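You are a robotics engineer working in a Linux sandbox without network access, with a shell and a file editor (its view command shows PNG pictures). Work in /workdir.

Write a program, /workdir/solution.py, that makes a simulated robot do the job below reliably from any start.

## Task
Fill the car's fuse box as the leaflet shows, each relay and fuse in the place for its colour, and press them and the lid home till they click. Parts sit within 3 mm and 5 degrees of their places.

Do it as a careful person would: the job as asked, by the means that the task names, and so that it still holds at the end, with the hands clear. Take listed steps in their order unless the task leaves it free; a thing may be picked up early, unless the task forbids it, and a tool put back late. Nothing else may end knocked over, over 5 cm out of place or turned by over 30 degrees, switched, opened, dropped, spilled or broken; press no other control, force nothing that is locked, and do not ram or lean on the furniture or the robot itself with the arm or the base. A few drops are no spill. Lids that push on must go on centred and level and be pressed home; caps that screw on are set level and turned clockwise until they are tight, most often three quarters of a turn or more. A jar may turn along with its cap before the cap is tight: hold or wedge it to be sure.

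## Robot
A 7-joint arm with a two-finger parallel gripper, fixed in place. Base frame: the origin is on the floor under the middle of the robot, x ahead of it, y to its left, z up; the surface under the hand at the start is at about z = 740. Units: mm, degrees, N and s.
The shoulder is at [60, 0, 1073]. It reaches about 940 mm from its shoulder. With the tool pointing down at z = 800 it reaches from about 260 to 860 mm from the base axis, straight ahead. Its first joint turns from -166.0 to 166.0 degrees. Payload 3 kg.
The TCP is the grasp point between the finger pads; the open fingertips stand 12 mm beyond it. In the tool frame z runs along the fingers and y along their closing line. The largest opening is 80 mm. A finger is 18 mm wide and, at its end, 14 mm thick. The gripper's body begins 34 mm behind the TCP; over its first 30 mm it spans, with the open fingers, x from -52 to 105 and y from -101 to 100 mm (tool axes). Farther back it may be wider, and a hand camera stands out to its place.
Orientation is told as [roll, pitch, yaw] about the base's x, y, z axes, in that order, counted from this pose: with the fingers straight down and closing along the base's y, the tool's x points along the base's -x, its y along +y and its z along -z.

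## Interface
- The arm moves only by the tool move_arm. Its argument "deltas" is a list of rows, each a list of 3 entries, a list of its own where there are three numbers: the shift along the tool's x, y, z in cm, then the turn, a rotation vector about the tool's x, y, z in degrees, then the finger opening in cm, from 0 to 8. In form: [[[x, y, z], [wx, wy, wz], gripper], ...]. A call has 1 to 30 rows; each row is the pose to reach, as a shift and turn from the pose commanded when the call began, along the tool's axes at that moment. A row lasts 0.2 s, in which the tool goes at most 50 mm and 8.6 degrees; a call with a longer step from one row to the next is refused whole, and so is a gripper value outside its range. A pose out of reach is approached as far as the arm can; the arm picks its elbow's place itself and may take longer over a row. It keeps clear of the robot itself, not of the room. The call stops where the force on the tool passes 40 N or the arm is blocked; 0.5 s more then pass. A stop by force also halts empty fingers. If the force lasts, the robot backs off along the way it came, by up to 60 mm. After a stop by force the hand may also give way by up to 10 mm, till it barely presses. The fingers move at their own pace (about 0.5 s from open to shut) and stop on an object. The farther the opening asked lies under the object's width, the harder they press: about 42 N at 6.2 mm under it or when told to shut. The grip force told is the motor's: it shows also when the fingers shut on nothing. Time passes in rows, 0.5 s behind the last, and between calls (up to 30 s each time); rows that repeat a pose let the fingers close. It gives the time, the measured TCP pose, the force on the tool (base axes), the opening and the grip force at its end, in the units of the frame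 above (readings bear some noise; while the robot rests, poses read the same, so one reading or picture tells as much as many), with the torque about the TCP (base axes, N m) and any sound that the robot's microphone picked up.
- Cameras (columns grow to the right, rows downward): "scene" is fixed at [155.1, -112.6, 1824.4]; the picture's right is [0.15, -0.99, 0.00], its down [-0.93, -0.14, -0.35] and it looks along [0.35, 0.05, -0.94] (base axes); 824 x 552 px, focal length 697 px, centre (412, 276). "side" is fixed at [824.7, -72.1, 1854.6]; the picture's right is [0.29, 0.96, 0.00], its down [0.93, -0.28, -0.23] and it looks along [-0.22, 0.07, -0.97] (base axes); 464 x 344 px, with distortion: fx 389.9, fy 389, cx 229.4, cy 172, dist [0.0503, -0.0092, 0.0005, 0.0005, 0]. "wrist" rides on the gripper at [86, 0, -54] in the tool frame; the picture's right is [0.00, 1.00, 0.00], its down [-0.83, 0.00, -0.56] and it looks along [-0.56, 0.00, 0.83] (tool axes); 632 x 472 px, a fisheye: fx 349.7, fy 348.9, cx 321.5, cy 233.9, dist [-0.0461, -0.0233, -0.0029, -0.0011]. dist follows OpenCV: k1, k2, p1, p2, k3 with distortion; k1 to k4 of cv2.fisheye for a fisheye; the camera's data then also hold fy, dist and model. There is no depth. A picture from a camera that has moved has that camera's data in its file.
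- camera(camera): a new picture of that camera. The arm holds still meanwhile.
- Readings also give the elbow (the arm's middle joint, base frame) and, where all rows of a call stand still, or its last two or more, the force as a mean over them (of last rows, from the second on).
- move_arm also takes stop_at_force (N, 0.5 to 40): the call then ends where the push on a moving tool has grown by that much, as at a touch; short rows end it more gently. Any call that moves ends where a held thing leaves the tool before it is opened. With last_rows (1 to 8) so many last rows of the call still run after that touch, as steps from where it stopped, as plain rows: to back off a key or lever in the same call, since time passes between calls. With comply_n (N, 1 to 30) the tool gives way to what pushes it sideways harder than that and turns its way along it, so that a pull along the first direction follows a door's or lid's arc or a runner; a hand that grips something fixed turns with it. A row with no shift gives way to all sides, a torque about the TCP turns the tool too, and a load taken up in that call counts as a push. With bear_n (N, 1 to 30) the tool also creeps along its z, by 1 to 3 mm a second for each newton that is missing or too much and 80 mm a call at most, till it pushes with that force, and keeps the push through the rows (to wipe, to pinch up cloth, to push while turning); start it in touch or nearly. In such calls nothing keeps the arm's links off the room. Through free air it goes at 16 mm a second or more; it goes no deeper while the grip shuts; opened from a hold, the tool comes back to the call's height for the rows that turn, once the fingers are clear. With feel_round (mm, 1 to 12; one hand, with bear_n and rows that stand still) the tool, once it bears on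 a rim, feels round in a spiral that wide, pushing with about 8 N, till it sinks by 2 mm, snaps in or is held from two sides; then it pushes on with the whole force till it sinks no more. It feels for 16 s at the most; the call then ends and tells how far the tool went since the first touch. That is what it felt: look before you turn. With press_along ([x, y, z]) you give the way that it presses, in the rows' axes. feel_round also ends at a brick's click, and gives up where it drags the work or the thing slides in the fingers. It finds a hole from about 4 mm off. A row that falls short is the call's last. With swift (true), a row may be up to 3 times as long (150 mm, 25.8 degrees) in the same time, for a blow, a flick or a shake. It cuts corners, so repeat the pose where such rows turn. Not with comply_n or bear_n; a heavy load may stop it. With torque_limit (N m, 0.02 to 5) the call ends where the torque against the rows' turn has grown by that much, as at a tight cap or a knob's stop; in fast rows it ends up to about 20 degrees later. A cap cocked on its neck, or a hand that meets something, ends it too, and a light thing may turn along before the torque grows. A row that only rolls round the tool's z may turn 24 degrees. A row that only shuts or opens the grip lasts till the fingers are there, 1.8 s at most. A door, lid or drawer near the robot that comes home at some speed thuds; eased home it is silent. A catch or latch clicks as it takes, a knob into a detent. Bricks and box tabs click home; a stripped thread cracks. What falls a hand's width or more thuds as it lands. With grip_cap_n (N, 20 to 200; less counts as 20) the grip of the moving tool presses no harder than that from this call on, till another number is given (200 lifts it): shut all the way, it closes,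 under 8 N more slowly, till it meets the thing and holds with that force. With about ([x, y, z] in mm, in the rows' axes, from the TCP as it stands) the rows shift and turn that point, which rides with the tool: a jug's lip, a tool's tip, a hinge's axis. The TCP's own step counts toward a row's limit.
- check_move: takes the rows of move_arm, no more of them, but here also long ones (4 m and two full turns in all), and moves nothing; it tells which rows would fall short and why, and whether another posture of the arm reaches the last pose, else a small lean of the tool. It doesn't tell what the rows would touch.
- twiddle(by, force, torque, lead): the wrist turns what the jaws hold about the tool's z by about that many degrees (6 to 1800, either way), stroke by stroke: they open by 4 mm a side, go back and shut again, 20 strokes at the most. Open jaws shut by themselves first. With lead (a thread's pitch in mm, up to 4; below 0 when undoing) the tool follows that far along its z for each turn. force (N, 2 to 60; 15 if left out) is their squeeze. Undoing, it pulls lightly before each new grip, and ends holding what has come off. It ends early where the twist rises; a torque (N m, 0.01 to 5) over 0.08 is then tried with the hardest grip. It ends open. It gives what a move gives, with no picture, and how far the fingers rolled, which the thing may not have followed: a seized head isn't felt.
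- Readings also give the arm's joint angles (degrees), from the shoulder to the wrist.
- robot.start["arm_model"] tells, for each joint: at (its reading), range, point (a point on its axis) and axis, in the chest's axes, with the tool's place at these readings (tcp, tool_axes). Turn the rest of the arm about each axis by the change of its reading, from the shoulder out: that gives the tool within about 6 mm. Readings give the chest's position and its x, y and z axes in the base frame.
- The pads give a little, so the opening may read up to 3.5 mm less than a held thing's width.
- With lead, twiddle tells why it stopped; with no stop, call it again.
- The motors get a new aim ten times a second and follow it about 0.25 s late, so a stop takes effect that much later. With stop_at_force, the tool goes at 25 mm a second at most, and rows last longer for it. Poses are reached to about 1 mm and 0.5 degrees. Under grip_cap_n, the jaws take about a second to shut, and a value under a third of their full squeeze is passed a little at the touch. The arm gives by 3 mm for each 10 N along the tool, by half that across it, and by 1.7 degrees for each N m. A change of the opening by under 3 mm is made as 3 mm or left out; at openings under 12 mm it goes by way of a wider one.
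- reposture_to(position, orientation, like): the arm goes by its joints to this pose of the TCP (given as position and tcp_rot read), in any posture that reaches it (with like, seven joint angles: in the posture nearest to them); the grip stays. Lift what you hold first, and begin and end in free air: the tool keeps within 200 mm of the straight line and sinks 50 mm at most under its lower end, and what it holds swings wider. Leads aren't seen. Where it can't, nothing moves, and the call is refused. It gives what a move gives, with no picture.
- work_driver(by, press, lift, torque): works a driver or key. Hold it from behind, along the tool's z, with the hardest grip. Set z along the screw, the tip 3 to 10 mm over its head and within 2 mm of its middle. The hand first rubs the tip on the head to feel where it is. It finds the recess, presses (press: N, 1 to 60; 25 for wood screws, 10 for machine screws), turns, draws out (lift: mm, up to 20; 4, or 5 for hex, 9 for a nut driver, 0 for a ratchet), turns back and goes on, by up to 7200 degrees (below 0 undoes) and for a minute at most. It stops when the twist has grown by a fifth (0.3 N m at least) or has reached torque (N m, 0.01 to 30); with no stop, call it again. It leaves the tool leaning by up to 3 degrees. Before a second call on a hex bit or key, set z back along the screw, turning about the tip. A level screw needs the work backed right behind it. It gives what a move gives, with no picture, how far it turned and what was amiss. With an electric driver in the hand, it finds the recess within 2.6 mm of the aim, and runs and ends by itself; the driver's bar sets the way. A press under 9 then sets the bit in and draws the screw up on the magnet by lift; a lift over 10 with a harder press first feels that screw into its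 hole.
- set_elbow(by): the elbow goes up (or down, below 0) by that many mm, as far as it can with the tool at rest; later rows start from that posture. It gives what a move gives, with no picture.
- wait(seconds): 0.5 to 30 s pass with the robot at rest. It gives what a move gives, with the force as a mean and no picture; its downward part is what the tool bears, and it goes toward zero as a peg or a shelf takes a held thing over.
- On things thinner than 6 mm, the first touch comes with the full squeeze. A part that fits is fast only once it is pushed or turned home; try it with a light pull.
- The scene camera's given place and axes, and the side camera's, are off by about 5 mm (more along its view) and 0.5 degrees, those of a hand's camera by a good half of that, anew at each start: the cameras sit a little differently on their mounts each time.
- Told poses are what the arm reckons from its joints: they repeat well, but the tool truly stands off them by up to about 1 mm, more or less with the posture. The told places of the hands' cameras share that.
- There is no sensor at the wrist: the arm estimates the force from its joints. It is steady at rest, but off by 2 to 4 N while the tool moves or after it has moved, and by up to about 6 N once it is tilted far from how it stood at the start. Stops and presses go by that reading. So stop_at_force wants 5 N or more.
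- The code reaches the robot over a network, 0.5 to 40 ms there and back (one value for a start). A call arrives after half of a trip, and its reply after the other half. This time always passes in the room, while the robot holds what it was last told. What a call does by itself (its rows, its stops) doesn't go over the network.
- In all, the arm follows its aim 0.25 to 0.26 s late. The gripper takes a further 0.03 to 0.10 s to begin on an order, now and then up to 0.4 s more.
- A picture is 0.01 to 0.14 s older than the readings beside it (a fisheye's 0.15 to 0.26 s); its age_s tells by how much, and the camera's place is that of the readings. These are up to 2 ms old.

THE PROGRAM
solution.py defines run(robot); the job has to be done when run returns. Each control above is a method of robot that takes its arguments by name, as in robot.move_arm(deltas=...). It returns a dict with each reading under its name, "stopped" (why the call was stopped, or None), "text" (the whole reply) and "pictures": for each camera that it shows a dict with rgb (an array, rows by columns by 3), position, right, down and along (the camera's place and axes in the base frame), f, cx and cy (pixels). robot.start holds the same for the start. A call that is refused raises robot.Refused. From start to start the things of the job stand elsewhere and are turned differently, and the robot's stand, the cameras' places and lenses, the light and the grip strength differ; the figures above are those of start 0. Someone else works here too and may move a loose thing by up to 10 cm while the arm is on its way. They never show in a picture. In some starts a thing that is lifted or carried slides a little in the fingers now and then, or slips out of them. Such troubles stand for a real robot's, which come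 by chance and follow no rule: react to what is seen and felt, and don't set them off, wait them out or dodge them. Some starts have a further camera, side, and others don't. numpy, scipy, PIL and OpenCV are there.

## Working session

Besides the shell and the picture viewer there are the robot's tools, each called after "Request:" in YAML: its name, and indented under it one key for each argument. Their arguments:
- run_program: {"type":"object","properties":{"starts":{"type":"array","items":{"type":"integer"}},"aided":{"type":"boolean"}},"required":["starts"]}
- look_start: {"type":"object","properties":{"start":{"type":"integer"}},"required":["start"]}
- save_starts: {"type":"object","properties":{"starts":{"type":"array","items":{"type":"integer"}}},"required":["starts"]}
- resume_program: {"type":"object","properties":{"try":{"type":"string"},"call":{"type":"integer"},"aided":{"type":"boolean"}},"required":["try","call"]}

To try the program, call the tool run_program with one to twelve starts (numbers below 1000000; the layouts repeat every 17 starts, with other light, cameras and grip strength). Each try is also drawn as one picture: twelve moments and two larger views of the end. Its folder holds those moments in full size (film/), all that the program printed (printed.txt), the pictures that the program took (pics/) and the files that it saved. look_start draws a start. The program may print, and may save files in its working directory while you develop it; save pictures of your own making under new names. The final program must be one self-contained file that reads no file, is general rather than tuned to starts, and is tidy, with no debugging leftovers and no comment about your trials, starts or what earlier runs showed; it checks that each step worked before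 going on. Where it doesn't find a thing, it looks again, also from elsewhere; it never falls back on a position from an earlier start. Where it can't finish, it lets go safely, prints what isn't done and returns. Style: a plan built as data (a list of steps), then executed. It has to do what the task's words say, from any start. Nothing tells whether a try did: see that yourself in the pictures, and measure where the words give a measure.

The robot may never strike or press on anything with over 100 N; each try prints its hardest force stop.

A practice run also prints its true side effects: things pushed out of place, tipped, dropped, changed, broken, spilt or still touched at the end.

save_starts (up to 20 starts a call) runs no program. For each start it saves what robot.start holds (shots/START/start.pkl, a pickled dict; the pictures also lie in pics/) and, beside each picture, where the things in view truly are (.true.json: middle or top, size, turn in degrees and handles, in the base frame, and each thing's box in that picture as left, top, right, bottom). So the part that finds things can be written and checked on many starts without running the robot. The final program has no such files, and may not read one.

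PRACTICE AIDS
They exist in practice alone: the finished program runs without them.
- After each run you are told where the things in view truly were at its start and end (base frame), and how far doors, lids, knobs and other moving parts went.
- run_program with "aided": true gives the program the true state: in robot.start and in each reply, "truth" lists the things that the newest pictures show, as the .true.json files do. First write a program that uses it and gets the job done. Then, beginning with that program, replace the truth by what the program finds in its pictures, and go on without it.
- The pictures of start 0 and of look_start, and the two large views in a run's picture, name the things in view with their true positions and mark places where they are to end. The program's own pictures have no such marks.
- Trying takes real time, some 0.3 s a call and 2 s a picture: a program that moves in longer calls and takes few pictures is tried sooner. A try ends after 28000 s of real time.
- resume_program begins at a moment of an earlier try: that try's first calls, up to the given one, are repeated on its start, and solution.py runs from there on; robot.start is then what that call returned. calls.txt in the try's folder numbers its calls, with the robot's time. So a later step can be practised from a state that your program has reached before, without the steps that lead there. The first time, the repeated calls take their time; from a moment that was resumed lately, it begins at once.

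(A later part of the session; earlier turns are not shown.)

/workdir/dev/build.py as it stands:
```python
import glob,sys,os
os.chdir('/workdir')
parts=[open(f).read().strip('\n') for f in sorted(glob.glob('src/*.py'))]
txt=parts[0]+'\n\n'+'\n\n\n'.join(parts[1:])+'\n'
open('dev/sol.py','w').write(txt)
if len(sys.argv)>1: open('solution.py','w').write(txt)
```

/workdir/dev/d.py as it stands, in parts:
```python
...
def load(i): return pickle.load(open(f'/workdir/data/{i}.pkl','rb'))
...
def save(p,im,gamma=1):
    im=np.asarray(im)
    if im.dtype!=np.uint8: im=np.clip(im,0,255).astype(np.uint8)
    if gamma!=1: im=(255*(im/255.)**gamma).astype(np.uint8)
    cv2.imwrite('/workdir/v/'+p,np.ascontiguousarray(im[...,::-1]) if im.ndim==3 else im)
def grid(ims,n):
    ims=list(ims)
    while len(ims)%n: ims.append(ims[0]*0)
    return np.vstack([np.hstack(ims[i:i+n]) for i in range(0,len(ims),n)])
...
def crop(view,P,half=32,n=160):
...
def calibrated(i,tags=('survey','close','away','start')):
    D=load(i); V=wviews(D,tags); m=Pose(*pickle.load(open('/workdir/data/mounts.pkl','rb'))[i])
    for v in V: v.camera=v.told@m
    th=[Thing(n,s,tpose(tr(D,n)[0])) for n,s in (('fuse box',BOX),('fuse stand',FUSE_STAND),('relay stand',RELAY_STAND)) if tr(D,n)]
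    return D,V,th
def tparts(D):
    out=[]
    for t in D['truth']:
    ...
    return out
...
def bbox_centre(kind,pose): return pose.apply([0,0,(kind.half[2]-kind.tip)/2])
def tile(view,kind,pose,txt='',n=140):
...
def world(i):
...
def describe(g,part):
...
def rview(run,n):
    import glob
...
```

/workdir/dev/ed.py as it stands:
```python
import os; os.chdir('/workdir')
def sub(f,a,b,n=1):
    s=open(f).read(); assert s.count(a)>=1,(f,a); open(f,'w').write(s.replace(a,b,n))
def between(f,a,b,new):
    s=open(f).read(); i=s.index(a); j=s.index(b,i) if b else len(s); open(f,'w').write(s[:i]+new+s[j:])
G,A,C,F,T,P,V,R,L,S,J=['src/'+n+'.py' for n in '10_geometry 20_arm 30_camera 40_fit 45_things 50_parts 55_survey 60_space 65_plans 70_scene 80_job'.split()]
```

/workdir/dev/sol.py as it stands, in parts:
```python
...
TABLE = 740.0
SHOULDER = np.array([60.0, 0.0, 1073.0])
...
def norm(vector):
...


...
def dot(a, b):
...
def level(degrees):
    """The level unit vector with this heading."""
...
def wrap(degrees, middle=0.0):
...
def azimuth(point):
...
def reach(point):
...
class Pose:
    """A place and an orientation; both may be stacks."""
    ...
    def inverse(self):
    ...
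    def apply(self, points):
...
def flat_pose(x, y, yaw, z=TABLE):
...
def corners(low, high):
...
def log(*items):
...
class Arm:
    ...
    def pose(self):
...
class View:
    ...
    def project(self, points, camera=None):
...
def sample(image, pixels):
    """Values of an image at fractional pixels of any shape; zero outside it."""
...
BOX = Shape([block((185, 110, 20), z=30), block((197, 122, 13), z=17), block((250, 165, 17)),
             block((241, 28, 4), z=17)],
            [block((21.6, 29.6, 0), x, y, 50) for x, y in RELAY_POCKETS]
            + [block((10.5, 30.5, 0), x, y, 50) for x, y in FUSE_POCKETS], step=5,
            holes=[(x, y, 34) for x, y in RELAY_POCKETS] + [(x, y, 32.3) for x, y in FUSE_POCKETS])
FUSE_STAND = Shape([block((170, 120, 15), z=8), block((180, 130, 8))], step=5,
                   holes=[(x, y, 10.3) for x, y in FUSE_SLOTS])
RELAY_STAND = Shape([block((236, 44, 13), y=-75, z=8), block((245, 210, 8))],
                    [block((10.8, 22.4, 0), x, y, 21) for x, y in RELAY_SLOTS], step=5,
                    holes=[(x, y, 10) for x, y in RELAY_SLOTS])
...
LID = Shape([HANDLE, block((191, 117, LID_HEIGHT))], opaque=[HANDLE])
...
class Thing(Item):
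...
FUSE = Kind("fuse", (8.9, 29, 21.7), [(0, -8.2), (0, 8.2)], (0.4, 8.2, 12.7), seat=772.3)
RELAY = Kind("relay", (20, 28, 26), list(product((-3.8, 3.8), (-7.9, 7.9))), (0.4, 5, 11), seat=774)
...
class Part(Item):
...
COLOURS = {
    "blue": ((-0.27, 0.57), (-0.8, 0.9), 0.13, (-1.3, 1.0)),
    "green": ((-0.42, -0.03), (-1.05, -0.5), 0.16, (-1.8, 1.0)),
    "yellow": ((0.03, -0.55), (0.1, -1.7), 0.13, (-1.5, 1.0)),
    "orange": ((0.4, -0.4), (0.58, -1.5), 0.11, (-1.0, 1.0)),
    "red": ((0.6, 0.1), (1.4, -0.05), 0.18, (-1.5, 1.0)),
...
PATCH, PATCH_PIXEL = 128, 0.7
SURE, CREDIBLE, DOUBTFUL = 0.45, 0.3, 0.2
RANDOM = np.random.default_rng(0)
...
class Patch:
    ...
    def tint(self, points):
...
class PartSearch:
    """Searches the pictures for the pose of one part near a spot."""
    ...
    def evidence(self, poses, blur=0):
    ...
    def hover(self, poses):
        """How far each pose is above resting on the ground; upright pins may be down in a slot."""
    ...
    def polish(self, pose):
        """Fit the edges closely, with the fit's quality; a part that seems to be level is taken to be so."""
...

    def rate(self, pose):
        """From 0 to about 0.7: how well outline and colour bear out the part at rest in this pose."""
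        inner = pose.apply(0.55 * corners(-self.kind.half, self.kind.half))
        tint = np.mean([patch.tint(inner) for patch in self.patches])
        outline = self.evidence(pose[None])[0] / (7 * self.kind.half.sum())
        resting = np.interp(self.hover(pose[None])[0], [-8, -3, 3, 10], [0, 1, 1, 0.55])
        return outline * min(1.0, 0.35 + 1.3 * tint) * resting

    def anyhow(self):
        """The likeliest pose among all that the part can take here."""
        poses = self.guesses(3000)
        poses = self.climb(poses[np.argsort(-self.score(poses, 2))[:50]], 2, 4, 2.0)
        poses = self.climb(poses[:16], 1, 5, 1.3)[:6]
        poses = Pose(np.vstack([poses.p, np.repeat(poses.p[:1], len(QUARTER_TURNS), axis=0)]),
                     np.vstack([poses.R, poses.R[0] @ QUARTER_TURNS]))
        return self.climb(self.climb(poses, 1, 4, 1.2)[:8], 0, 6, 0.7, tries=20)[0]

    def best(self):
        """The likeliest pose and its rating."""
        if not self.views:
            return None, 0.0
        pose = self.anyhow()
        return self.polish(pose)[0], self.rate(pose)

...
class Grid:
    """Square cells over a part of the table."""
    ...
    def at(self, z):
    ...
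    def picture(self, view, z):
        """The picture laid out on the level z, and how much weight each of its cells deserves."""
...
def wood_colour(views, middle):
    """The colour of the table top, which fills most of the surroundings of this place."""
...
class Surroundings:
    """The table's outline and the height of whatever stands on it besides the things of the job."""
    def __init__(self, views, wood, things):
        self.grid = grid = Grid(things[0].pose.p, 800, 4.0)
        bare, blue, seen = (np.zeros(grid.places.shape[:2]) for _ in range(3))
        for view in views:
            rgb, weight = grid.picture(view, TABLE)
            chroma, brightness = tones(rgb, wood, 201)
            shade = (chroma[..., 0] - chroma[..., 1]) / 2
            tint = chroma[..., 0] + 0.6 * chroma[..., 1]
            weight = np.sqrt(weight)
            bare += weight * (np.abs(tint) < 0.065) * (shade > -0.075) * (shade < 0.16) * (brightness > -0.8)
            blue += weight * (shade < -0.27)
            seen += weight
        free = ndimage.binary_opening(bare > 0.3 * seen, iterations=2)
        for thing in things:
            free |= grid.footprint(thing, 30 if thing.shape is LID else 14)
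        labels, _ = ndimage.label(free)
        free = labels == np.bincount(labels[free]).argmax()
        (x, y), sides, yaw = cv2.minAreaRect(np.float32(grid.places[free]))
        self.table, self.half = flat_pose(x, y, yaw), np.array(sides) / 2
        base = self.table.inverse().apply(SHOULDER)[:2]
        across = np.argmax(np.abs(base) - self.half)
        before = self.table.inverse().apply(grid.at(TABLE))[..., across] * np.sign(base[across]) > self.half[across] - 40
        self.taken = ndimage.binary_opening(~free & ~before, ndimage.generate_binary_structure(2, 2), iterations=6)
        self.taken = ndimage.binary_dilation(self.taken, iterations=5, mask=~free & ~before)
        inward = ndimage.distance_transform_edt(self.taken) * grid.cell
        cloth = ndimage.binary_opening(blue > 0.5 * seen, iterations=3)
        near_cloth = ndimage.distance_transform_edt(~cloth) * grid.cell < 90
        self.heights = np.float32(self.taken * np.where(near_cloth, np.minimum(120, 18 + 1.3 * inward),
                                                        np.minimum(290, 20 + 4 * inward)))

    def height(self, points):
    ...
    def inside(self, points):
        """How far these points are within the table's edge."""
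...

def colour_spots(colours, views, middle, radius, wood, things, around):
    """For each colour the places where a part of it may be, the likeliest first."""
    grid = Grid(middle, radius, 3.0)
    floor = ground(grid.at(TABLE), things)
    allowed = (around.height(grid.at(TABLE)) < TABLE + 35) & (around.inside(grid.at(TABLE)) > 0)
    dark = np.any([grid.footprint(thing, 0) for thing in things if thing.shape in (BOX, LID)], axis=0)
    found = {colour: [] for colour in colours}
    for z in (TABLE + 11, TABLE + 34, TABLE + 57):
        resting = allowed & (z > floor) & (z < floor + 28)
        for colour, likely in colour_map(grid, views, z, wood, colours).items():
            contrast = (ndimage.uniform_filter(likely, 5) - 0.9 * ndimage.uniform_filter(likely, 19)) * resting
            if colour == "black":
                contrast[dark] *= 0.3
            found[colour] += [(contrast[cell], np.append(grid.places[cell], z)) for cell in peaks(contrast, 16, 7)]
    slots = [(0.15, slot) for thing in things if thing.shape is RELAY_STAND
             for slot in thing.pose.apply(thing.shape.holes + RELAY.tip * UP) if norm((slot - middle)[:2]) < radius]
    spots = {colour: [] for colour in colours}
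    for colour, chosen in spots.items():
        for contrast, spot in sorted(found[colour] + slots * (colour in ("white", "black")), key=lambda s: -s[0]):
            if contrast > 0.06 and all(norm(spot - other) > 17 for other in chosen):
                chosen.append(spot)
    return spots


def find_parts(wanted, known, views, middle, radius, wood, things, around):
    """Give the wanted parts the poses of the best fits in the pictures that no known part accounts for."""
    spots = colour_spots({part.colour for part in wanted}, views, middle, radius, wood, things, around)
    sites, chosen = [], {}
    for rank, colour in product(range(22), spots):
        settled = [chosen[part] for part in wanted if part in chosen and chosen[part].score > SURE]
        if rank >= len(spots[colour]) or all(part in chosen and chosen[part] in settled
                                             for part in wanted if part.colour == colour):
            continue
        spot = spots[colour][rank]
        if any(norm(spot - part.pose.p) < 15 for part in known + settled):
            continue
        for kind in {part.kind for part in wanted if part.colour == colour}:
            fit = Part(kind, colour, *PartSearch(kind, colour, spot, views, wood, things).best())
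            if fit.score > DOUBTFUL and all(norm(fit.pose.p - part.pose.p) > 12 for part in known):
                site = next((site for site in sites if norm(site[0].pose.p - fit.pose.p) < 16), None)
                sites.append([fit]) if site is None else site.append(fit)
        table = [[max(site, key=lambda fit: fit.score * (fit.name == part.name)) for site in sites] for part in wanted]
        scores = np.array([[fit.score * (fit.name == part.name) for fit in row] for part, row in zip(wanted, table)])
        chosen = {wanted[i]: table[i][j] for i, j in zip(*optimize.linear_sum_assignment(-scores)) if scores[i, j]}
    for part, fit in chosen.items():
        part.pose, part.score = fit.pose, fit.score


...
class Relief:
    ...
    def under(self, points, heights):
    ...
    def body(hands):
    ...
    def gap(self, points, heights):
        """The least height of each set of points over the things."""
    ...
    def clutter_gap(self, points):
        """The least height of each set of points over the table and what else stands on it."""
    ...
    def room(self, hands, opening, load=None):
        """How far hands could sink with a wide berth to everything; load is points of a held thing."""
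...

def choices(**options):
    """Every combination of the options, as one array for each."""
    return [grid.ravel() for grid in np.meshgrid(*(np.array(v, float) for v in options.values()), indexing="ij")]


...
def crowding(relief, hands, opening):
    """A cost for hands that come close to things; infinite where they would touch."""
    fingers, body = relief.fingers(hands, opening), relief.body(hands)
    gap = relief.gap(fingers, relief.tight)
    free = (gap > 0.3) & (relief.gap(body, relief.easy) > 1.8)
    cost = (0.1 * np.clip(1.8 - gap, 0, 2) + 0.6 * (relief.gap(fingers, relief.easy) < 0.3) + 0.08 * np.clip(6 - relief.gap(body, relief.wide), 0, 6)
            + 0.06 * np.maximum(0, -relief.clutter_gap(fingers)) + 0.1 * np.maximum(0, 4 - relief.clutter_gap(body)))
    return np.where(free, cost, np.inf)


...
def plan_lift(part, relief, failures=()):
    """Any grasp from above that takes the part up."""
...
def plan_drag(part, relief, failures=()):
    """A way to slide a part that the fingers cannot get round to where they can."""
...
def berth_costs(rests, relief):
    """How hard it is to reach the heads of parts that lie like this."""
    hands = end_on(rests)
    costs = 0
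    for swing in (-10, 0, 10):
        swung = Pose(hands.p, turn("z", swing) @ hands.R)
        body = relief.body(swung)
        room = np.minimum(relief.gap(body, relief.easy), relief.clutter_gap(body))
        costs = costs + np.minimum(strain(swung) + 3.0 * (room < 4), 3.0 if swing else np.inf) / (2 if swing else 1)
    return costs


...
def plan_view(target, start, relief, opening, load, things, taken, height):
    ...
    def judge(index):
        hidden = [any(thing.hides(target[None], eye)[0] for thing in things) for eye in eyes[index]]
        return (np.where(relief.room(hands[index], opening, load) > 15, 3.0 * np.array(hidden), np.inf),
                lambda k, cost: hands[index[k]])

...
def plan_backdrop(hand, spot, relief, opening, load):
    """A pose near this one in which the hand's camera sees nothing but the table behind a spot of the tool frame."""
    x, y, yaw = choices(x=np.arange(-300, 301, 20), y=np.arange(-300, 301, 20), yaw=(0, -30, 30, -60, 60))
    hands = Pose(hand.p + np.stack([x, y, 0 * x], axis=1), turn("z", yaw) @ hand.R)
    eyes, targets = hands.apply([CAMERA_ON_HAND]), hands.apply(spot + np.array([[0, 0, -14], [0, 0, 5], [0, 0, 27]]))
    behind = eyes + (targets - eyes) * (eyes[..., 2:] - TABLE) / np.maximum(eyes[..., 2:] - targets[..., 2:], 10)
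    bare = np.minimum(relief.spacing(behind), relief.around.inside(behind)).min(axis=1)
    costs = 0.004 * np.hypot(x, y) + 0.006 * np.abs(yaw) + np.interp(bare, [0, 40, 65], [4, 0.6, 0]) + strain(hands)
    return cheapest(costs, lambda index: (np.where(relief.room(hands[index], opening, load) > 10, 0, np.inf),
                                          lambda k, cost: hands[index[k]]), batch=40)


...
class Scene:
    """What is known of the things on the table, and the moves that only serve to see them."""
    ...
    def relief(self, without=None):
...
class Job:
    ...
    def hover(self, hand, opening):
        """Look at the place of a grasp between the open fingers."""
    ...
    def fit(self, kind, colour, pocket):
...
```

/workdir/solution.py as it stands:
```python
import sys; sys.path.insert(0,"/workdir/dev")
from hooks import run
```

View /workdir/v/a.png

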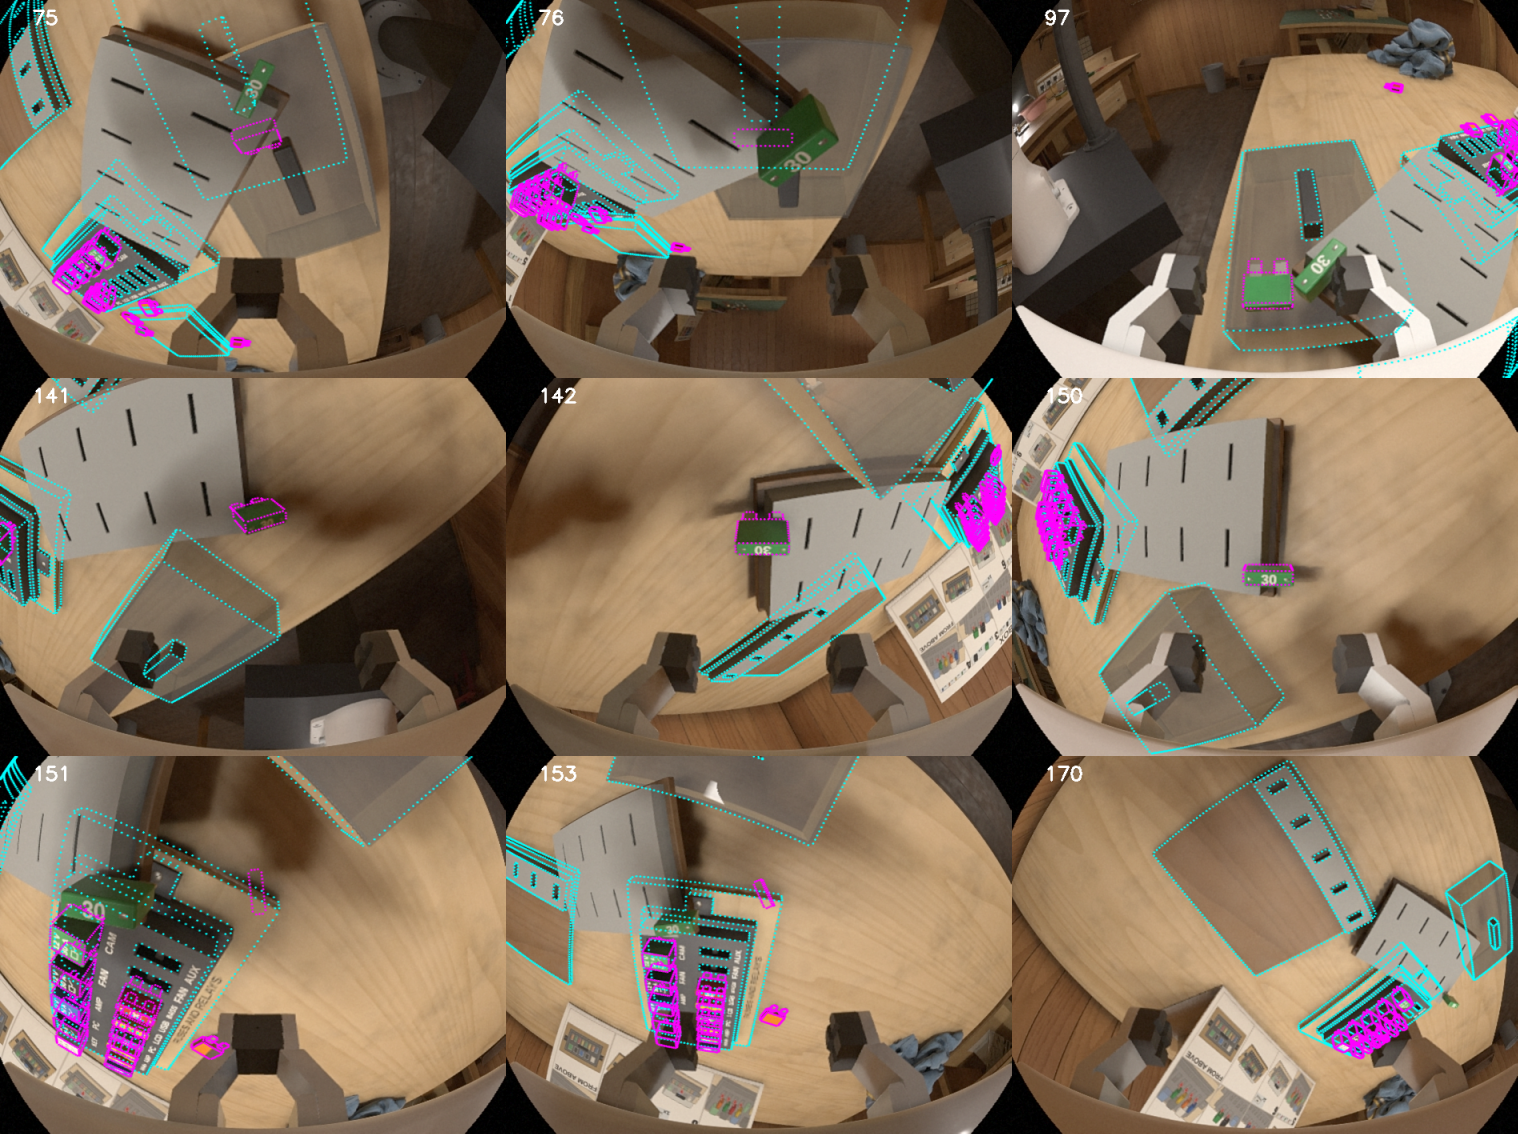

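```bash
cd /workdir/dev; export OMP_NUM_THREADS=1; cat > t24.py <<'EOF'
from d import *
run='020_start21'; ims=[]
v=rview(run,73); st=[t for t in v.things if t.name=='fuse stand'][0]
v=rview(run,72); p=min(v.parts,key=lambda p:norm(p.pose.p-[338,611,770])); q=st.pose.inverse()@p.pose; print(q.p,q.R)
for n in (71,72,73,74,141,142,150,97):
    v=rview(run,n); c=p.pose.p if n<73 else (v.hand.apply([0,0,25.]) if n<75 else np.array([463,206,768.]) if n>100 else np.array([385,239,820.]))
    im,to=crop(v,c,half=45,n=330); ims.append((255*(im/255.)**.7).astype(np.uint8)[::-1,::-1])
    if n in (71,73,74,141): print(n,[ (t['name'],t['centre'],t['tilt']) for t in v.r['truth'] if 'stand' in t['name'] or t['name']=='green fuse'])
save('a.png',grid(ims,4))
EOF
python3 t24.py
```

```text
[-86.99  44.18  34.71] [[ 0.01  1.    0.  ]
 [-1.    0.01 -0.  ]
 [-0.    0.    1.  ]]
71 [('green fuse', [376.0, 766.0, 744.0], 90), ('green fuse', [339.0, 611.0, 768.0], 0), ('fuse stand', [308.0, 704.0, 751.0], 0)]
73 [('green fuse', [376.0, 766.0, 744.0], 90), ('green fuse', [547.0, 397.0, 833.0], 57), ('fuse stand', [619.0, 440.0, 889.0], 49)]
74 [('green fuse', [376.0, 766.0, 744.0], 90), ('green fuse', [439.0, 167.0, 823.0], 32), ('fuse stand', [470.0, 72.0, 836.0], 18)]
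141 [('green fuse', [442.0, 549.0, 789.0], 0), ('green fuse', [464.0, 212.0, 767.0], 26), ('fuse stand', [497.0, 309.0, 765.0], 7)]
```

View /workdir/v/a.png

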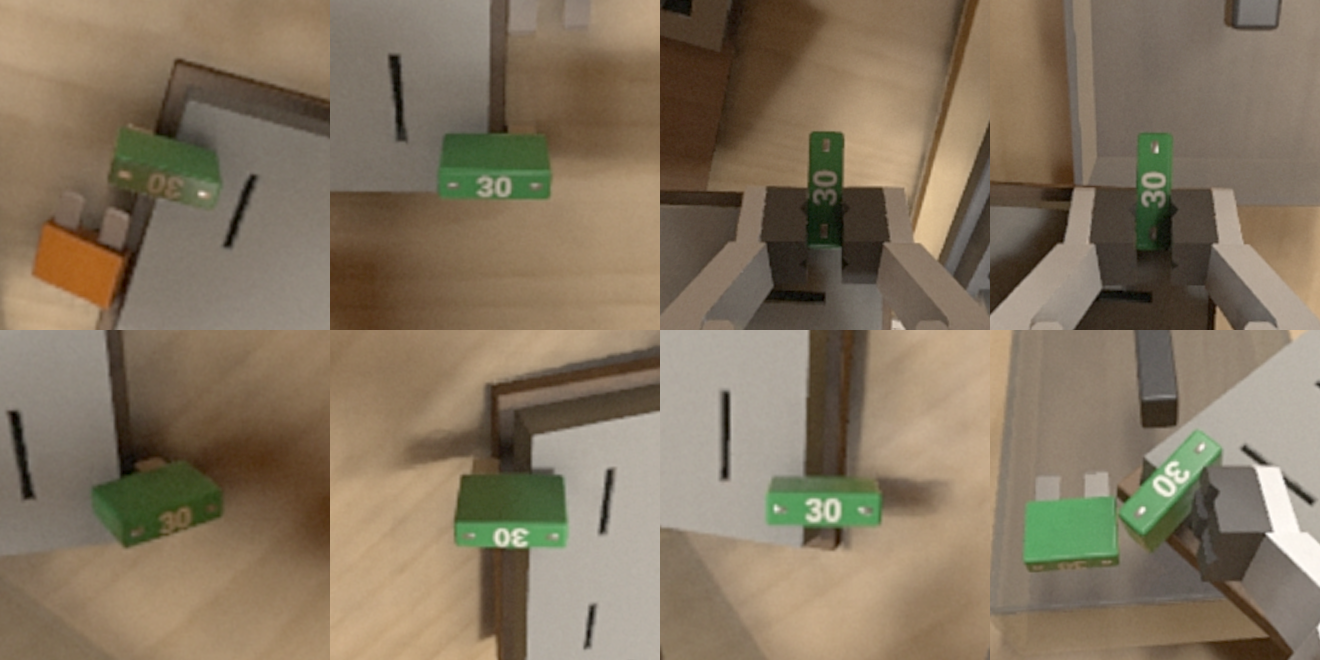

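```bash
cd /workdir/dev; export OMP_NUM_THREADS=1; cat >> d.py <<'EOF'
def rworld(run,k=0):
    import glob
    f=sorted(glob.glob(f'/workdir/runs/{run}/world*.pkl'))[k]; S,T,P=pickle.load(open(f,'rb')); n=int(f[-7:-4])
    sh={'fuse box':BOX,'fuse stand':FUSE_STAND,'relay stand':RELAY_STAND,'lid':LID}
    return S,[Thing(a,sh[a],Pose(p,R)) for a,p,R in T],[Part(FUSE if a.endswith('fuse') else RELAY,a.split()[0],Pose(p,R),sc) for a,p,R,sc,_ in P],n
def survey_views(run,k=0,count=11):
    S,T,P,n=rworld(run,k); nx=rview(run,n); V=[rview(run,j) for j in range(max(0,n-count),n)]
    for v in V: v.camera=v.told@Pose(*nx.r['mount'])
    return S,T,P,V,nx.wood
EOF
cat > t25.py <<'EOF'
from d import *
S,T,P,V,wood=survey_views('020_start19')
sp=colour_spots({'orange'},V,T[0].pose.p,620,wood,T,S)['orange']; print(np.array(sp).round().tolist())
c=np.array([380,608,774.]); s=PartSearch(FUSE,'orange',c,V,wood,T); p,r=s.best(); print(p.p,r,[round(float(q.tint(p.apply(.55*corners(-FUSE.half,FUSE.half)))),2) for q in s.patches])
ims=[tile(v,FUSE,p,n=200) for v in s.views]+[np.dstack([cv2.resize(q.like*255,(200,200))]*3) for q in s.patches]; save('a.png',grid(ims,6))
for v in s.views[:3]:
    u=v.project(p.apply([[0,5,10.8],[4.4,0,3],[-4.4,0,3]])); rgb=sample(v.smooth,u); lg=np.log(rgb/wood+.03); print(rgb.round().tolist(),(lg[:,[0,2]]-lg[:,1:2]).round(2).tolist())
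EOF
python3 t25.py;  awk '/^view/{v=$2} /^!!!|^take|^drag|^lay|^  width|^  dragged|^=====|^measure y/{print v, $0}' ../runs/020_start22/log.txt | sed 's/  */ /g' | cut -c1-110 | grep -A22 "yellow fuse home" | tail -32
```

```text
[[482.0, 667.0, 751.0], [860.0, -125.0, 751.0], [770.0, -212.0, 751.0], [380.0, 610.0, 774.0], [467.0, 652.0, 774.0], [818.0, -161.0, 751.0], [893.0, -92.0, 751.0], [656.0, -167.0, 751.0], [1196.0, 472.0, 751.0], [923.0, -59.0, 751.0], [1193.0, 208.0, 751.0], [1094.0, 109.0, 751.0], [578.0, -92.0, 751.0], [980.0, 1.0, 751.0], [1130.0, 145.0, 751.0], [257.0, 643.0, 751.0], [674.0, -185.0, 751.0]]
[379.37 609.12 774.08] 0.31001231477924834 [0.0, 0.78, 0.19, 0.53, 0.37, 0.61]
[[253.0, 197.0, 161.0], [126.0, 78.0, 54.0], [219.0, 167.0, 135.0]] [[0.029999999329447746, 0.12999999523162842], [0.25, -0.05000000074505806], [0.03999999910593033, 0.10999999940395355]]
[[214.0, 128.0, 77.0], [87.0, 44.0, 24.0], [222.0, 168.0, 137.0]] [[0.2800000011920929, -0.18000000715255737], [0.4300000071525574, -0.25999999046325684], [0.05000000074505806, 0.11999999731779099]]
[[244.0, 154.0, 102.0], [247.0, 185.0, 146.0], [100.0, 57.0, 35.0]] [[0.23000000417232513, -0.09000000357627869], [0.05999999865889549, 0.09000000357627869], [0.3199999928474426, -0.1599999964237213]]
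77 measure yellow fuse 2 0.71 0.69 [198.82 693.81 773.16] [-1.99 -2.55 -0.82] [-0. -0. 1.]
77 take yellow fuse 200.0 0.29 [137. 0. 0.] short 0.0 off [ 0.18 -0.71 -0.11]
77 width 28.6 for 29.0 [-0.3 -1.5 2.6]
79 ===== press the green fuse home
81 take green fuse 200.0 0.15 [47. 0. 0.] short 0.0 off [-0.26 -0.33 0.2 ]
81 width 28.4 for 29.4 [-0.2 -0.7 4. ]
82 lay green fuse 0.99 [121. 4. -2.] short 0.0
84 take green fuse 200.0 1.08 [-58. 78. 0.] short 0.0 off [ 0.1 0.21 -0.1 ]
84 width 28.6 for 29.0 [0.1 1.1 3.2]
86 ===== press the yellow fuse home
88 measure yellow fuse 2 0.66 0.56 [205.25 825.19 745.38] [-4.15 0.54 -2.8 ] [-0.98 -0.01 -0.18]
88 !!!!! there is no way to get at the yellow fuse
101 measure yellow fuse 2 0.7 0.72 [206.11 824.24 746.73] [-0.16 0.25 0.33] [-0.98 0.01 -0.19]
101 !!!!! there is no way to get at the yellow fuse
114 measure yellow fuse 2 0.7 0.71 [205.95 824.24 746.82] [-0.54 0.42 0.31] [-0.98 0.01 -0.19]
114 !!!!! there is no way to get at the yellow fuse
127 measure yellow fuse 2 0.66 0.7 [206.07 824.15 746.91] [-0.19 0.21 0.46] [-0.98 0.01 -0.19]
127 !!!!! there is no way to get at the yellow fuse
140 measure yellow fuse 2 0.67 0.69 [205.85 823.79 747.15] [-0.48 0.13 0.39] [-0.98 0.01 -0.18]
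140 take yellow fuse 200.0 4.16 [117. -20. 0.] short 0.0 off [ 0.76 -0.33 0.01]
140 width 34.9 for 40.56 [-0.9 1. 0.6]
141 lay yellow fuse 0.46 [-166. -28. -2.] short 0.0
143 measure yellow fuse 2 0.74 0.86 [190.14 386.9 792.97] [ 0.43 -0.09 -1.91] [-1. 0. 0.]
143 take yellow fuse 200.0 1.85 [-136. 66. -0.] short 0.0 off [-0.33 -0.17 0.33]
143 width 28.4 for 29.0 [ 4.4 -2.8 1.2]
145 ===== press the red fuse home
147 take red fuse 200.0 0.31 [137. 0. 0.] short 0.0 off [-0.01 -0.27 0.2 ]
147 width 28.6 for 29.0 [1.7 0. 1.8]
149 ===== press the green fuse home
151 take green fuse 20.0 2.18 [44. 0. 0.] short 0.0 off [ 0.36 -0.91 -0.2 ]
151 width 35.0 for 41.49 [ 0.5 -1.7 1.3]
152 lay green fuse 0.24 [37. 7. -0.] short 0.0
```

View /workdir/v/a.png

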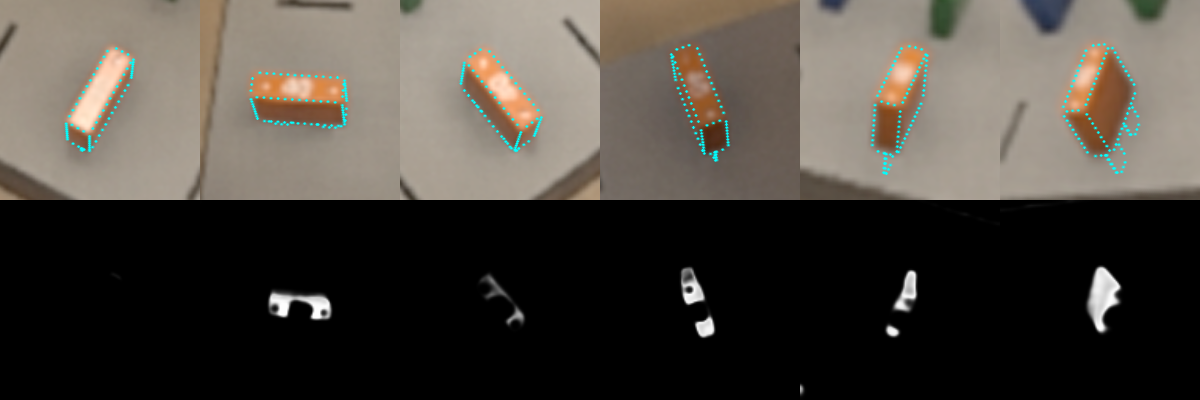

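```bash
cd /workdir/dev; export OMP_NUM_THREADS=1 OPENBLAS_NUM_THREADS=1; cat > t26.py <<'EOF'
from d import *
def cands(V,T,S,wood,truth):
    rows=[]; sp=colour_spots(set(COLOURS),V,T[0].pose.p,620,wood,T,S)
    for col,spots in sp.items():
        for rank,c in enumerate(spots[:9]):
            for kind in ([RELAY] if col in('white','black') else [FUSE,RELAY] if col in('blue','green') else [FUSE]):
                s=PartSearch(kind,col,c,V,wood,T)
                if not s.views: continue
                p=s.anyhow(); q,qual=s.polish(p)
                inner=p.apply(.55*corners(-kind.half,kind.half)); tints=[float(x.tint(inner)) for x in s.patches]
                bc=bbox_centre(kind,q); t=min(truth,key=lambda t:norm(np.array(t['centre'])-bc)); dist=norm(np.array(t['centre'])-bc)
                lab='true' if dist<6 and t['name']==f'{col} {kind.name}' else 'near' if dist<22 and t['name']==f'{col} {kind.name}' else 'other' if dist<22 else 'false'
                rows.append(dict(name=f'{col} {kind.name}',rank=rank,lab=lab,tn=t['name'],tc=t['centre'],rate=s.rate(p),qual=qual,tints=tints,outline=s.evidence(p[None])[0]/(7*kind.half.sum()),hover=s.hover(p[None])[0],p=q.p,inside=S.inside(q.p[None])[0]))
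    return rows
for key in sys.argv[1:]:
    if key.isdigit():
        D,V,_=calibrated(int(key),('survey',)); S,T,P=world(int(key)); wood=wood_colour(V,T[0].pose.p); truth=tparts(D)
    else:
        S,T,P,V,wood=survey_views(key); truth=tparts(dict(truth=[t for v in V for t in v.r['truth']]))
    pickle.dump((cands(V,T,S,wood,truth),truth),open(f'/workdir/data/c_{key}.pkl','wb'))
EOF
(python3 t26.py 020_start19 020_start20 020_start21 0 1 2 3 4 5 6 &  python3 t26.py 020_start22 7 8 9 10 11 12 13 14 15 16; wait); cat > t27.py <<'EOF'
from d import *
import glob
R=[]
for f in glob.glob('/workdir/data/c_*.pkl'):
    rows,truth=pickle.load(open(f,'rb'))
    for r in rows: r['key']=f[16:-4]
    R+=rows
    for t in truth:
        if not any(r['lab']=='true' and r['tc']==t['centre'] for r in rows): print('missed',f[16:-4],t['name'],t['centre'],[(r['lab'],round(r['rate'],2)) for r in rows if r['tc']==t['centre'] and r['lab']=='near'])
best={}
for r in R:
    if r['lab']=='true': k=(r['key'],tuple(r['tc'])); best[k]=max(best.get(k,r),r,key=lambda r:r['rate'])
Tr=list(best.values()); Fa=[r for r in R if r['lab']=='false']; Ot=[r for r in R if r['lab']=='other']
def show(r): return f"{r['key']} {r['name']} ({r['tn'] if r['lab']=='other' else r['p'].round()}) rate {r['rate']:.2f} q {r['qual']:.2f} out {r['outline']:.2f} tint {np.mean(r['tints']):.2f} in {r['inside']:.0f}"
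sc=eval('lambda r:'+sys.argv[1])
print('true',len(Tr),np.percentile([sc(r) for r in Tr],[0,1,5,25,50,95])); [print('  ',f'{sc(r):.2f}',show(r)) for r in sorted(Tr,key=sc)[:6]]
print('false',len(Fa)); [print('  ',f'{sc(r):.2f}',show(r)) for r in sorted(Fa,key=sc)[::-1][:6]]
print('other margins'); m=[(sc(best[k])-sc(r),r) for r in Ot if (k:=(r['key'],tuple(r['tc']))) in best]; [print('  ',f'{d:.2f} {sc(r):.2f}',show(r)) for d,r in sorted(m,key=lambda x:x[0])[:6]]
EOF
python3 t27.py "r['rate']"
```

```text
missed 3 black relay [546.0, -276.0, 750.0] []
missed 10 black relay [555.0, -315.0, 768.0] []
missed 12 black relay [580.0, 276.0, 768.0] []
missed 7 black relay [555.0, -115.0, 768.0] []
missed 2 orange fuse [481.0, 659.0, 747.0] [('near', 0.5), ('near', 0.32)]
missed 4 black relay [555.0, 378.0, 750.0] []
missed 8 black relay [549.0, -225.0, 752.0] []
missed 0 black relay [555.0, -165.0, 768.0] []
true 265 [0.3  0.33 0.4  0.5  0.55 0.74]
   0.30 16 orange fuse ([636. 160. 775.]) rate 0.30 q 0.55 out 0.33 tint 0.42 in 352
   0.31 020_start19 orange fuse ([379. 609. 774.]) rate 0.31 q 0.75 out 0.35 tint 0.40 in 357
   0.31 6 orange fuse ([434. 535. 774.]) rate 0.31 q 0.64 out 0.35 tint 0.41 in 344
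   0.34 10 orange fuse ([585.  70. 774.]) rate 0.34 q 0.64 out 0.35 tint 0.48 in 345
   0.34 1 orange fuse ([365. 534. 774.]) rate 0.34 q 0.64 out 0.35 tint 0.47 in 346
   0.34 10 orange fuse ([584. 110. 774.]) rate 0.34 q 0.64 out 0.35 tint 0.47 in 345
false 848
   0.42 12 white relay ([489. 762. 760.]) rate 0.42 q 0.57 out 0.42 tint 0.54 in 250
   0.39 14 white relay ([ 718. -466.  760.]) rate 0.39 q 0.56 out 0.39 tint 0.63 in 247
   0.35 3 orange fuse ([ 503. -754.  753.]) rate 0.35 q 0.30 out 0.35 tint 0.58 in -2
   0.34 9 white relay ([418. 823. 758.]) rate 0.34 q 0.51 out 0.34 tint 0.61 in 277
   0.34 15 orange fuse ([ 555. -142.  752.]) rate 0.34 q 0.26 out 0.34 tint 0.75 in 1
   0.34 14 orange fuse ([ -93. -824.  752.]) rate 0.34 q 0.44 out 0.34 tint 0.71 in 1
other margins
   -0.09 0.55 9 green fuse (green relay) rate 0.55 q 0.48 out 0.55 tint 0.92 in 337
   -0.08 0.57 15 green fuse (green relay) rate 0.57 q 0.45 out 0.57 tint 0.94 in 345
   -0.05 0.51 9 green fuse (green relay) rate 0.51 q 0.47 out 0.51 tint 0.92 in 337
   -0.04 0.52 15 green fuse (green relay) rate 0.52 q 0.44 out 0.52 tint 0.93 in 346
   0.00 0.52 3 blue fuse (blue relay) rate 0.52 q 0.45 out 0.52 tint 0.93 in 414
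   0.01 0.50 020_start20 blue fuse (blue relay) rate 0.50 q 0.40 out 0.50 tint 0.93 in 414
```

```bash
cd /workdir/dev; export OMP_NUM_THREADS=1 OPENBLAS_NUM_THREADS=1; python3 t27.py "(r['outline']+r['qual'])/2*min(1,.3+2*np.mean(r['tints']))*np.interp(r['hover'],[-8,-3,3,10],[0,1,1,.55])*(r['inside']>8)" | grep -v missed;  python3 t27.py "r['qual']*(r['inside']>8)*min(1,.3+2*np.mean(r['tints']))" | grep -v missed
```

```text
true 265 [0.42 0.44 0.48 0.56 0.6  0.72]
   0.42 5 yellow fuse ([209. 822. 750.]) rate 0.37 q 0.47 out 0.37 tint 0.76 in 359
   0.43 16 green fuse ([645. 285. 750.]) rate 0.43 q 0.43 out 0.43 tint 0.91 in 305
   0.44 16 black relay ([ 698. -507.  751.]) rate 0.41 q 0.47 out 0.41 tint 0.72 in 195
   0.44 16 orange fuse ([636. 160. 775.]) rate 0.30 q 0.55 out 0.33 tint 0.42 in 352
   0.45 10 white relay ([ 517. -566.  749.]) rate 0.45 q 0.44 out 0.45 tint 0.86 in 188
   0.45 5 white relay ([725. 226. 754.]) rate 0.44 q 0.45 out 0.44 tint 0.59 in 201
false 848
   0.49 12 white relay ([489. 762. 760.]) rate 0.42 q 0.57 out 0.42 tint 0.54 in 250
   0.47 14 white relay ([ 718. -466.  760.]) rate 0.39 q 0.56 out 0.39 tint 0.63 in 247
   0.45 4 white relay ([552. 747. 760.]) rate 0.29 q 0.61 out 0.29 tint 0.77 in 240
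   0.43 9 white relay ([418. 823. 758.]) rate 0.34 q 0.51 out 0.34 tint 0.61 in 277
   0.42 11 green fuse ([934. 105. 750.]) rate 0.33 q 0.52 out 0.33 tint 0.89 in 151
   0.42 15 orange fuse ([981. 587. 758.]) rate 0.21 q 0.58 out 0.25 tint 0.39 in 25
other margins
   0.01 0.51 9 green fuse (green relay) rate 0.55 q 0.48 out 0.55 tint 0.92 in 337
   0.04 0.49 9 green fuse (green relay) rate 0.51 q 0.47 out 0.51 tint 0.92 in 337
   0.04 0.51 15 green fuse (green relay) rate 0.57 q 0.45 out 0.57 tint 0.94 in 345
   0.07 0.48 15 green fuse (green relay) rate 0.52 q 0.44 out 0.52 tint 0.93 in 346
   0.08 0.40 10 green fuse (green relay) rate 0.34 q 0.46 out 0.34 tint 0.69 in 344
   0.10 0.48 3 blue fuse (blue relay) rate 0.52 q 0.45 out 0.52 tint 0.93 in 414
true 265 [0.43 0.45 0.51 0.59 0.65 0.73]
   0.43 10 black relay ([ 490. -480.  749.]) rate 0.51 q 0.43 out 0.51 tint 0.82 in 246
   0.43 16 green fuse ([645. 285. 750.]) rate 0.43 q 0.43 out 0.43 tint 0.91 in 305
   0.44 10 white relay ([ 517. -566.  749.]) rate 0.45 q 0.44 out 0.45 tint 0.86 in 188
   0.45 5 white relay ([725. 226. 754.]) rate 0.44 q 0.45 out 0.44 tint 0.59 in 201
   0.46 14 black relay ([  67. -614.  750.]) rate 0.49 q 0.46 out 0.49 tint 0.88 in 237
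   0.47 16 black relay ([ 698. -507.  751.]) rate 0.41 q 0.47 out 0.41 tint 0.72 in 195
false 848
   0.61 4 white relay ([552. 747. 760.]) rate 0.29 q 0.61 out 0.29 tint 0.77 in 240
   0.59 5 orange fuse ([955. 185. 757.]) rate 0.17 q 0.73 out 0.25 tint 0.25 in 9
   0.58 15 orange fuse ([981. 587. 758.]) rate 0.21 q 0.58 out 0.25 tint 0.39 in 25
   0.57 12 white relay ([489. 762. 760.]) rate 0.42 q 0.57 out 0.42 tint 0.54 in 250
   0.56 14 white relay ([ 718. -466.  760.]) rate 0.39 q 0.56 out 0.39 tint 0.63 in 247
   0.55 6 blue fuse ([174. 844. 754.]) rate 0.23 q 0.55 out 0.26 tint 0.40 in 33
other margins
   0.10 0.33 16 green relay (green fuse) rate 0.21 q 0.33 out 0.21 tint 0.73 in 304
   0.11 0.46 10 green fuse (green relay) rate 0.34 q 0.46 out 0.34 tint 0.69 in 344
   0.12 0.48 9 green fuse (green relay) rate 0.55 q 0.48 out 0.55 tint 0.92 in 337
   0.12 0.47 9 green fuse (green relay) rate 0.51 q 0.47 out 0.51 tint 0.92 in 337
   0.13 0.30 16 green relay (green fuse) rate 0.18 q 0.30 out 0.18 tint 0.61 in 308
   0.16 0.33 14 green fuse (green relay) rate 0.33 q 0.33 out 0.33 tint 0.81 in 312
```

```bash
cd /workdir/dev; python3 - <<'EOF'
from ed import *
sub(P,'SURE, CREDIBLE, DOUBTFUL = 0.45, 0.3, 0.2','SURE, CREDIBLE, DOUBTFUL = 0.5, 0.42, 0.3')
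between(P,'    def rate(self, pose):','    def anyhow(','''    def rate(self, pose, quality):
        """From 0 to about 0.75: how well outline, edges and colour bear out the part at rest in this pose."""
        inner = pose.apply(0.55 * corners(-self.kind.half, self.kind.half))
        tint = np.mean([patch.tint(inner) for patch in self.patches])
        outline = self.evidence(pose[None])[0] / (7 * self.kind.half.sum())
        resting = np.interp(self.hover(pose[None])[0], [-8, -3, 3, 10], [0, 1, 1, 0.7])
        return (0.4 * outline + 0.6 * quality) * min(1.0, 0.3 + 2 * tint) * resting

''')
sub(P,'''        pose = self.anyhow()
        return self.polish(pose)[0], self.rate(pose)''','''        rough = self.anyhow()
        pose, quality = self.polish(rough)
        return pose, self.rate(rough, quality)''')
sub(V,'''            if fit.score > DOUBTFUL and''','''            fit.score *= np.interp(around.height(spot[None])[0] - TABLE, [0, 20], [1, 0.8])
            if fit.score > DOUBTFUL and''')
sub(V,'(around.inside(grid.at(TABLE)) > 0)','(around.inside(grid.at(TABLE)) > 12)')
between(V,'        self.table, self.half = flat_pose','        self.taken = ndimage.binary_opening','''        quarter = np.argmax(np.abs(wrap(yaw + 90 * np.arange(4) - 90 - azimuth(np.array([x, y, 0])))) * 0 + [
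            dot(level(yaw + 90 * k + 90), np.array([x, y, 0]) - SHOULDER) - sides[(k + 1) % 2] / 2 for k in range(4)])
        self.table, self.half = flat_pose(x, y, yaw + 90 * quarter), np.roll(sides, quarter) / 2
        before = self.table.inverse().apply(grid.at(TABLE))[..., 1] < 40 - self.half[1]
''')
sub(V,'np.abs(wrap(yaw + 90 * np.arange(4) - 90 - azimuth(np.array([x, y, 0])))) * 0 + [\n            dot(level(yaw + 90 * k + 90), np.array([x, y, 0]) - SHOULDER) - sides[(k + 1) % 2] / 2 for k in range(4)])',
 '[dot(level(yaw + 90 * k + 90), [x, y, 0] - SHOULDER) - sides[1 - k % 2] / 2\n                             for k in range(4)])')
sub(V,'''

def colour_spots(''','''
    def off_walls(self, points):
        """How far each set of points is from the walls, which may stand at any edge but the robot's."""
        local = self.table.inverse().apply(points)
        return np.minimum(self.half[0] - np.abs(local[..., 0]), self.half[1] - local[..., 1]).min(axis=-1)


def colour_spots(''')
sub(L,'(relief.gap(body, relief.easy) > 1.8)\n','(relief.gap(body, relief.easy) > 1.8) & (relief.around.off_walls(body) > 15)\n')
sub(L,'''        room = np.minimum(relief.gap(body, relief.easy), relief.clutter_gap(body))''','''        room = np.min([relief.gap(body, relief.easy), relief.clutter_gap(body), relief.around.off_walls(body) - 60], axis=0)''')
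sub(R,'''

def choices(''','''
    def airy(self, hands, opening, load):
        """Which hands are well clear of everything."""
        return (self.room(hands, opening, load) > 12) & (self.around.off_walls(self.body(hands)) > 30)


def choices(''')
sub(L,'np.where(relief.room(hands[index], opening, load) > 15, 3.0','np.where(relief.airy(hands[index], opening, load), 3.0')
sub(L,'np.where(relief.room(hands[index], opening, load) > 10, 0','np.where(relief.airy(hands[index], opening, load), 0')
EOF
python3 build.py; export OMP_NUM_THREADS=1; cat > t28.py <<'EOF'
from d import *
run='020_start22'; S,T,P,V,wood=survey_views(run,1); S=Surroundings(V,wood,T); print(S.table.p,S.table.yaw,S.half)
v=rview(run,102); sc=Scene(None,v.parts); sc.around=S; sc.things={t.name:t for t in v.things}
p=min(v.parts,key=lambda p:norm(p.pose.p-[206,824,746])); rel=sc.relief(without=p)
g=plan_lift(p,rel); d=plan_drag(p,rel); print(describe(g,p),describe(d,p),reach(p.pose.p))
c=p.pose.p; G=Grid(c,150,.6); a,_=G.picture(rview(run,100),TABLE); 
b=np.dstack([np.clip((S.height(G.at(TABLE))-TABLE)*2,0,255),np.clip((rel.under(G.places,rel.tight)-TABLE)*5,0,255),0*a[...,0]])
save('a.png',np.hstack([a[::-1],b[::-1]]))
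EOF
python3 t28.py
```

```text
[397.1  610.58 740.  ] -45.000000000000014 [700.04 420.02]
NONE NONE 837.085789122363
```

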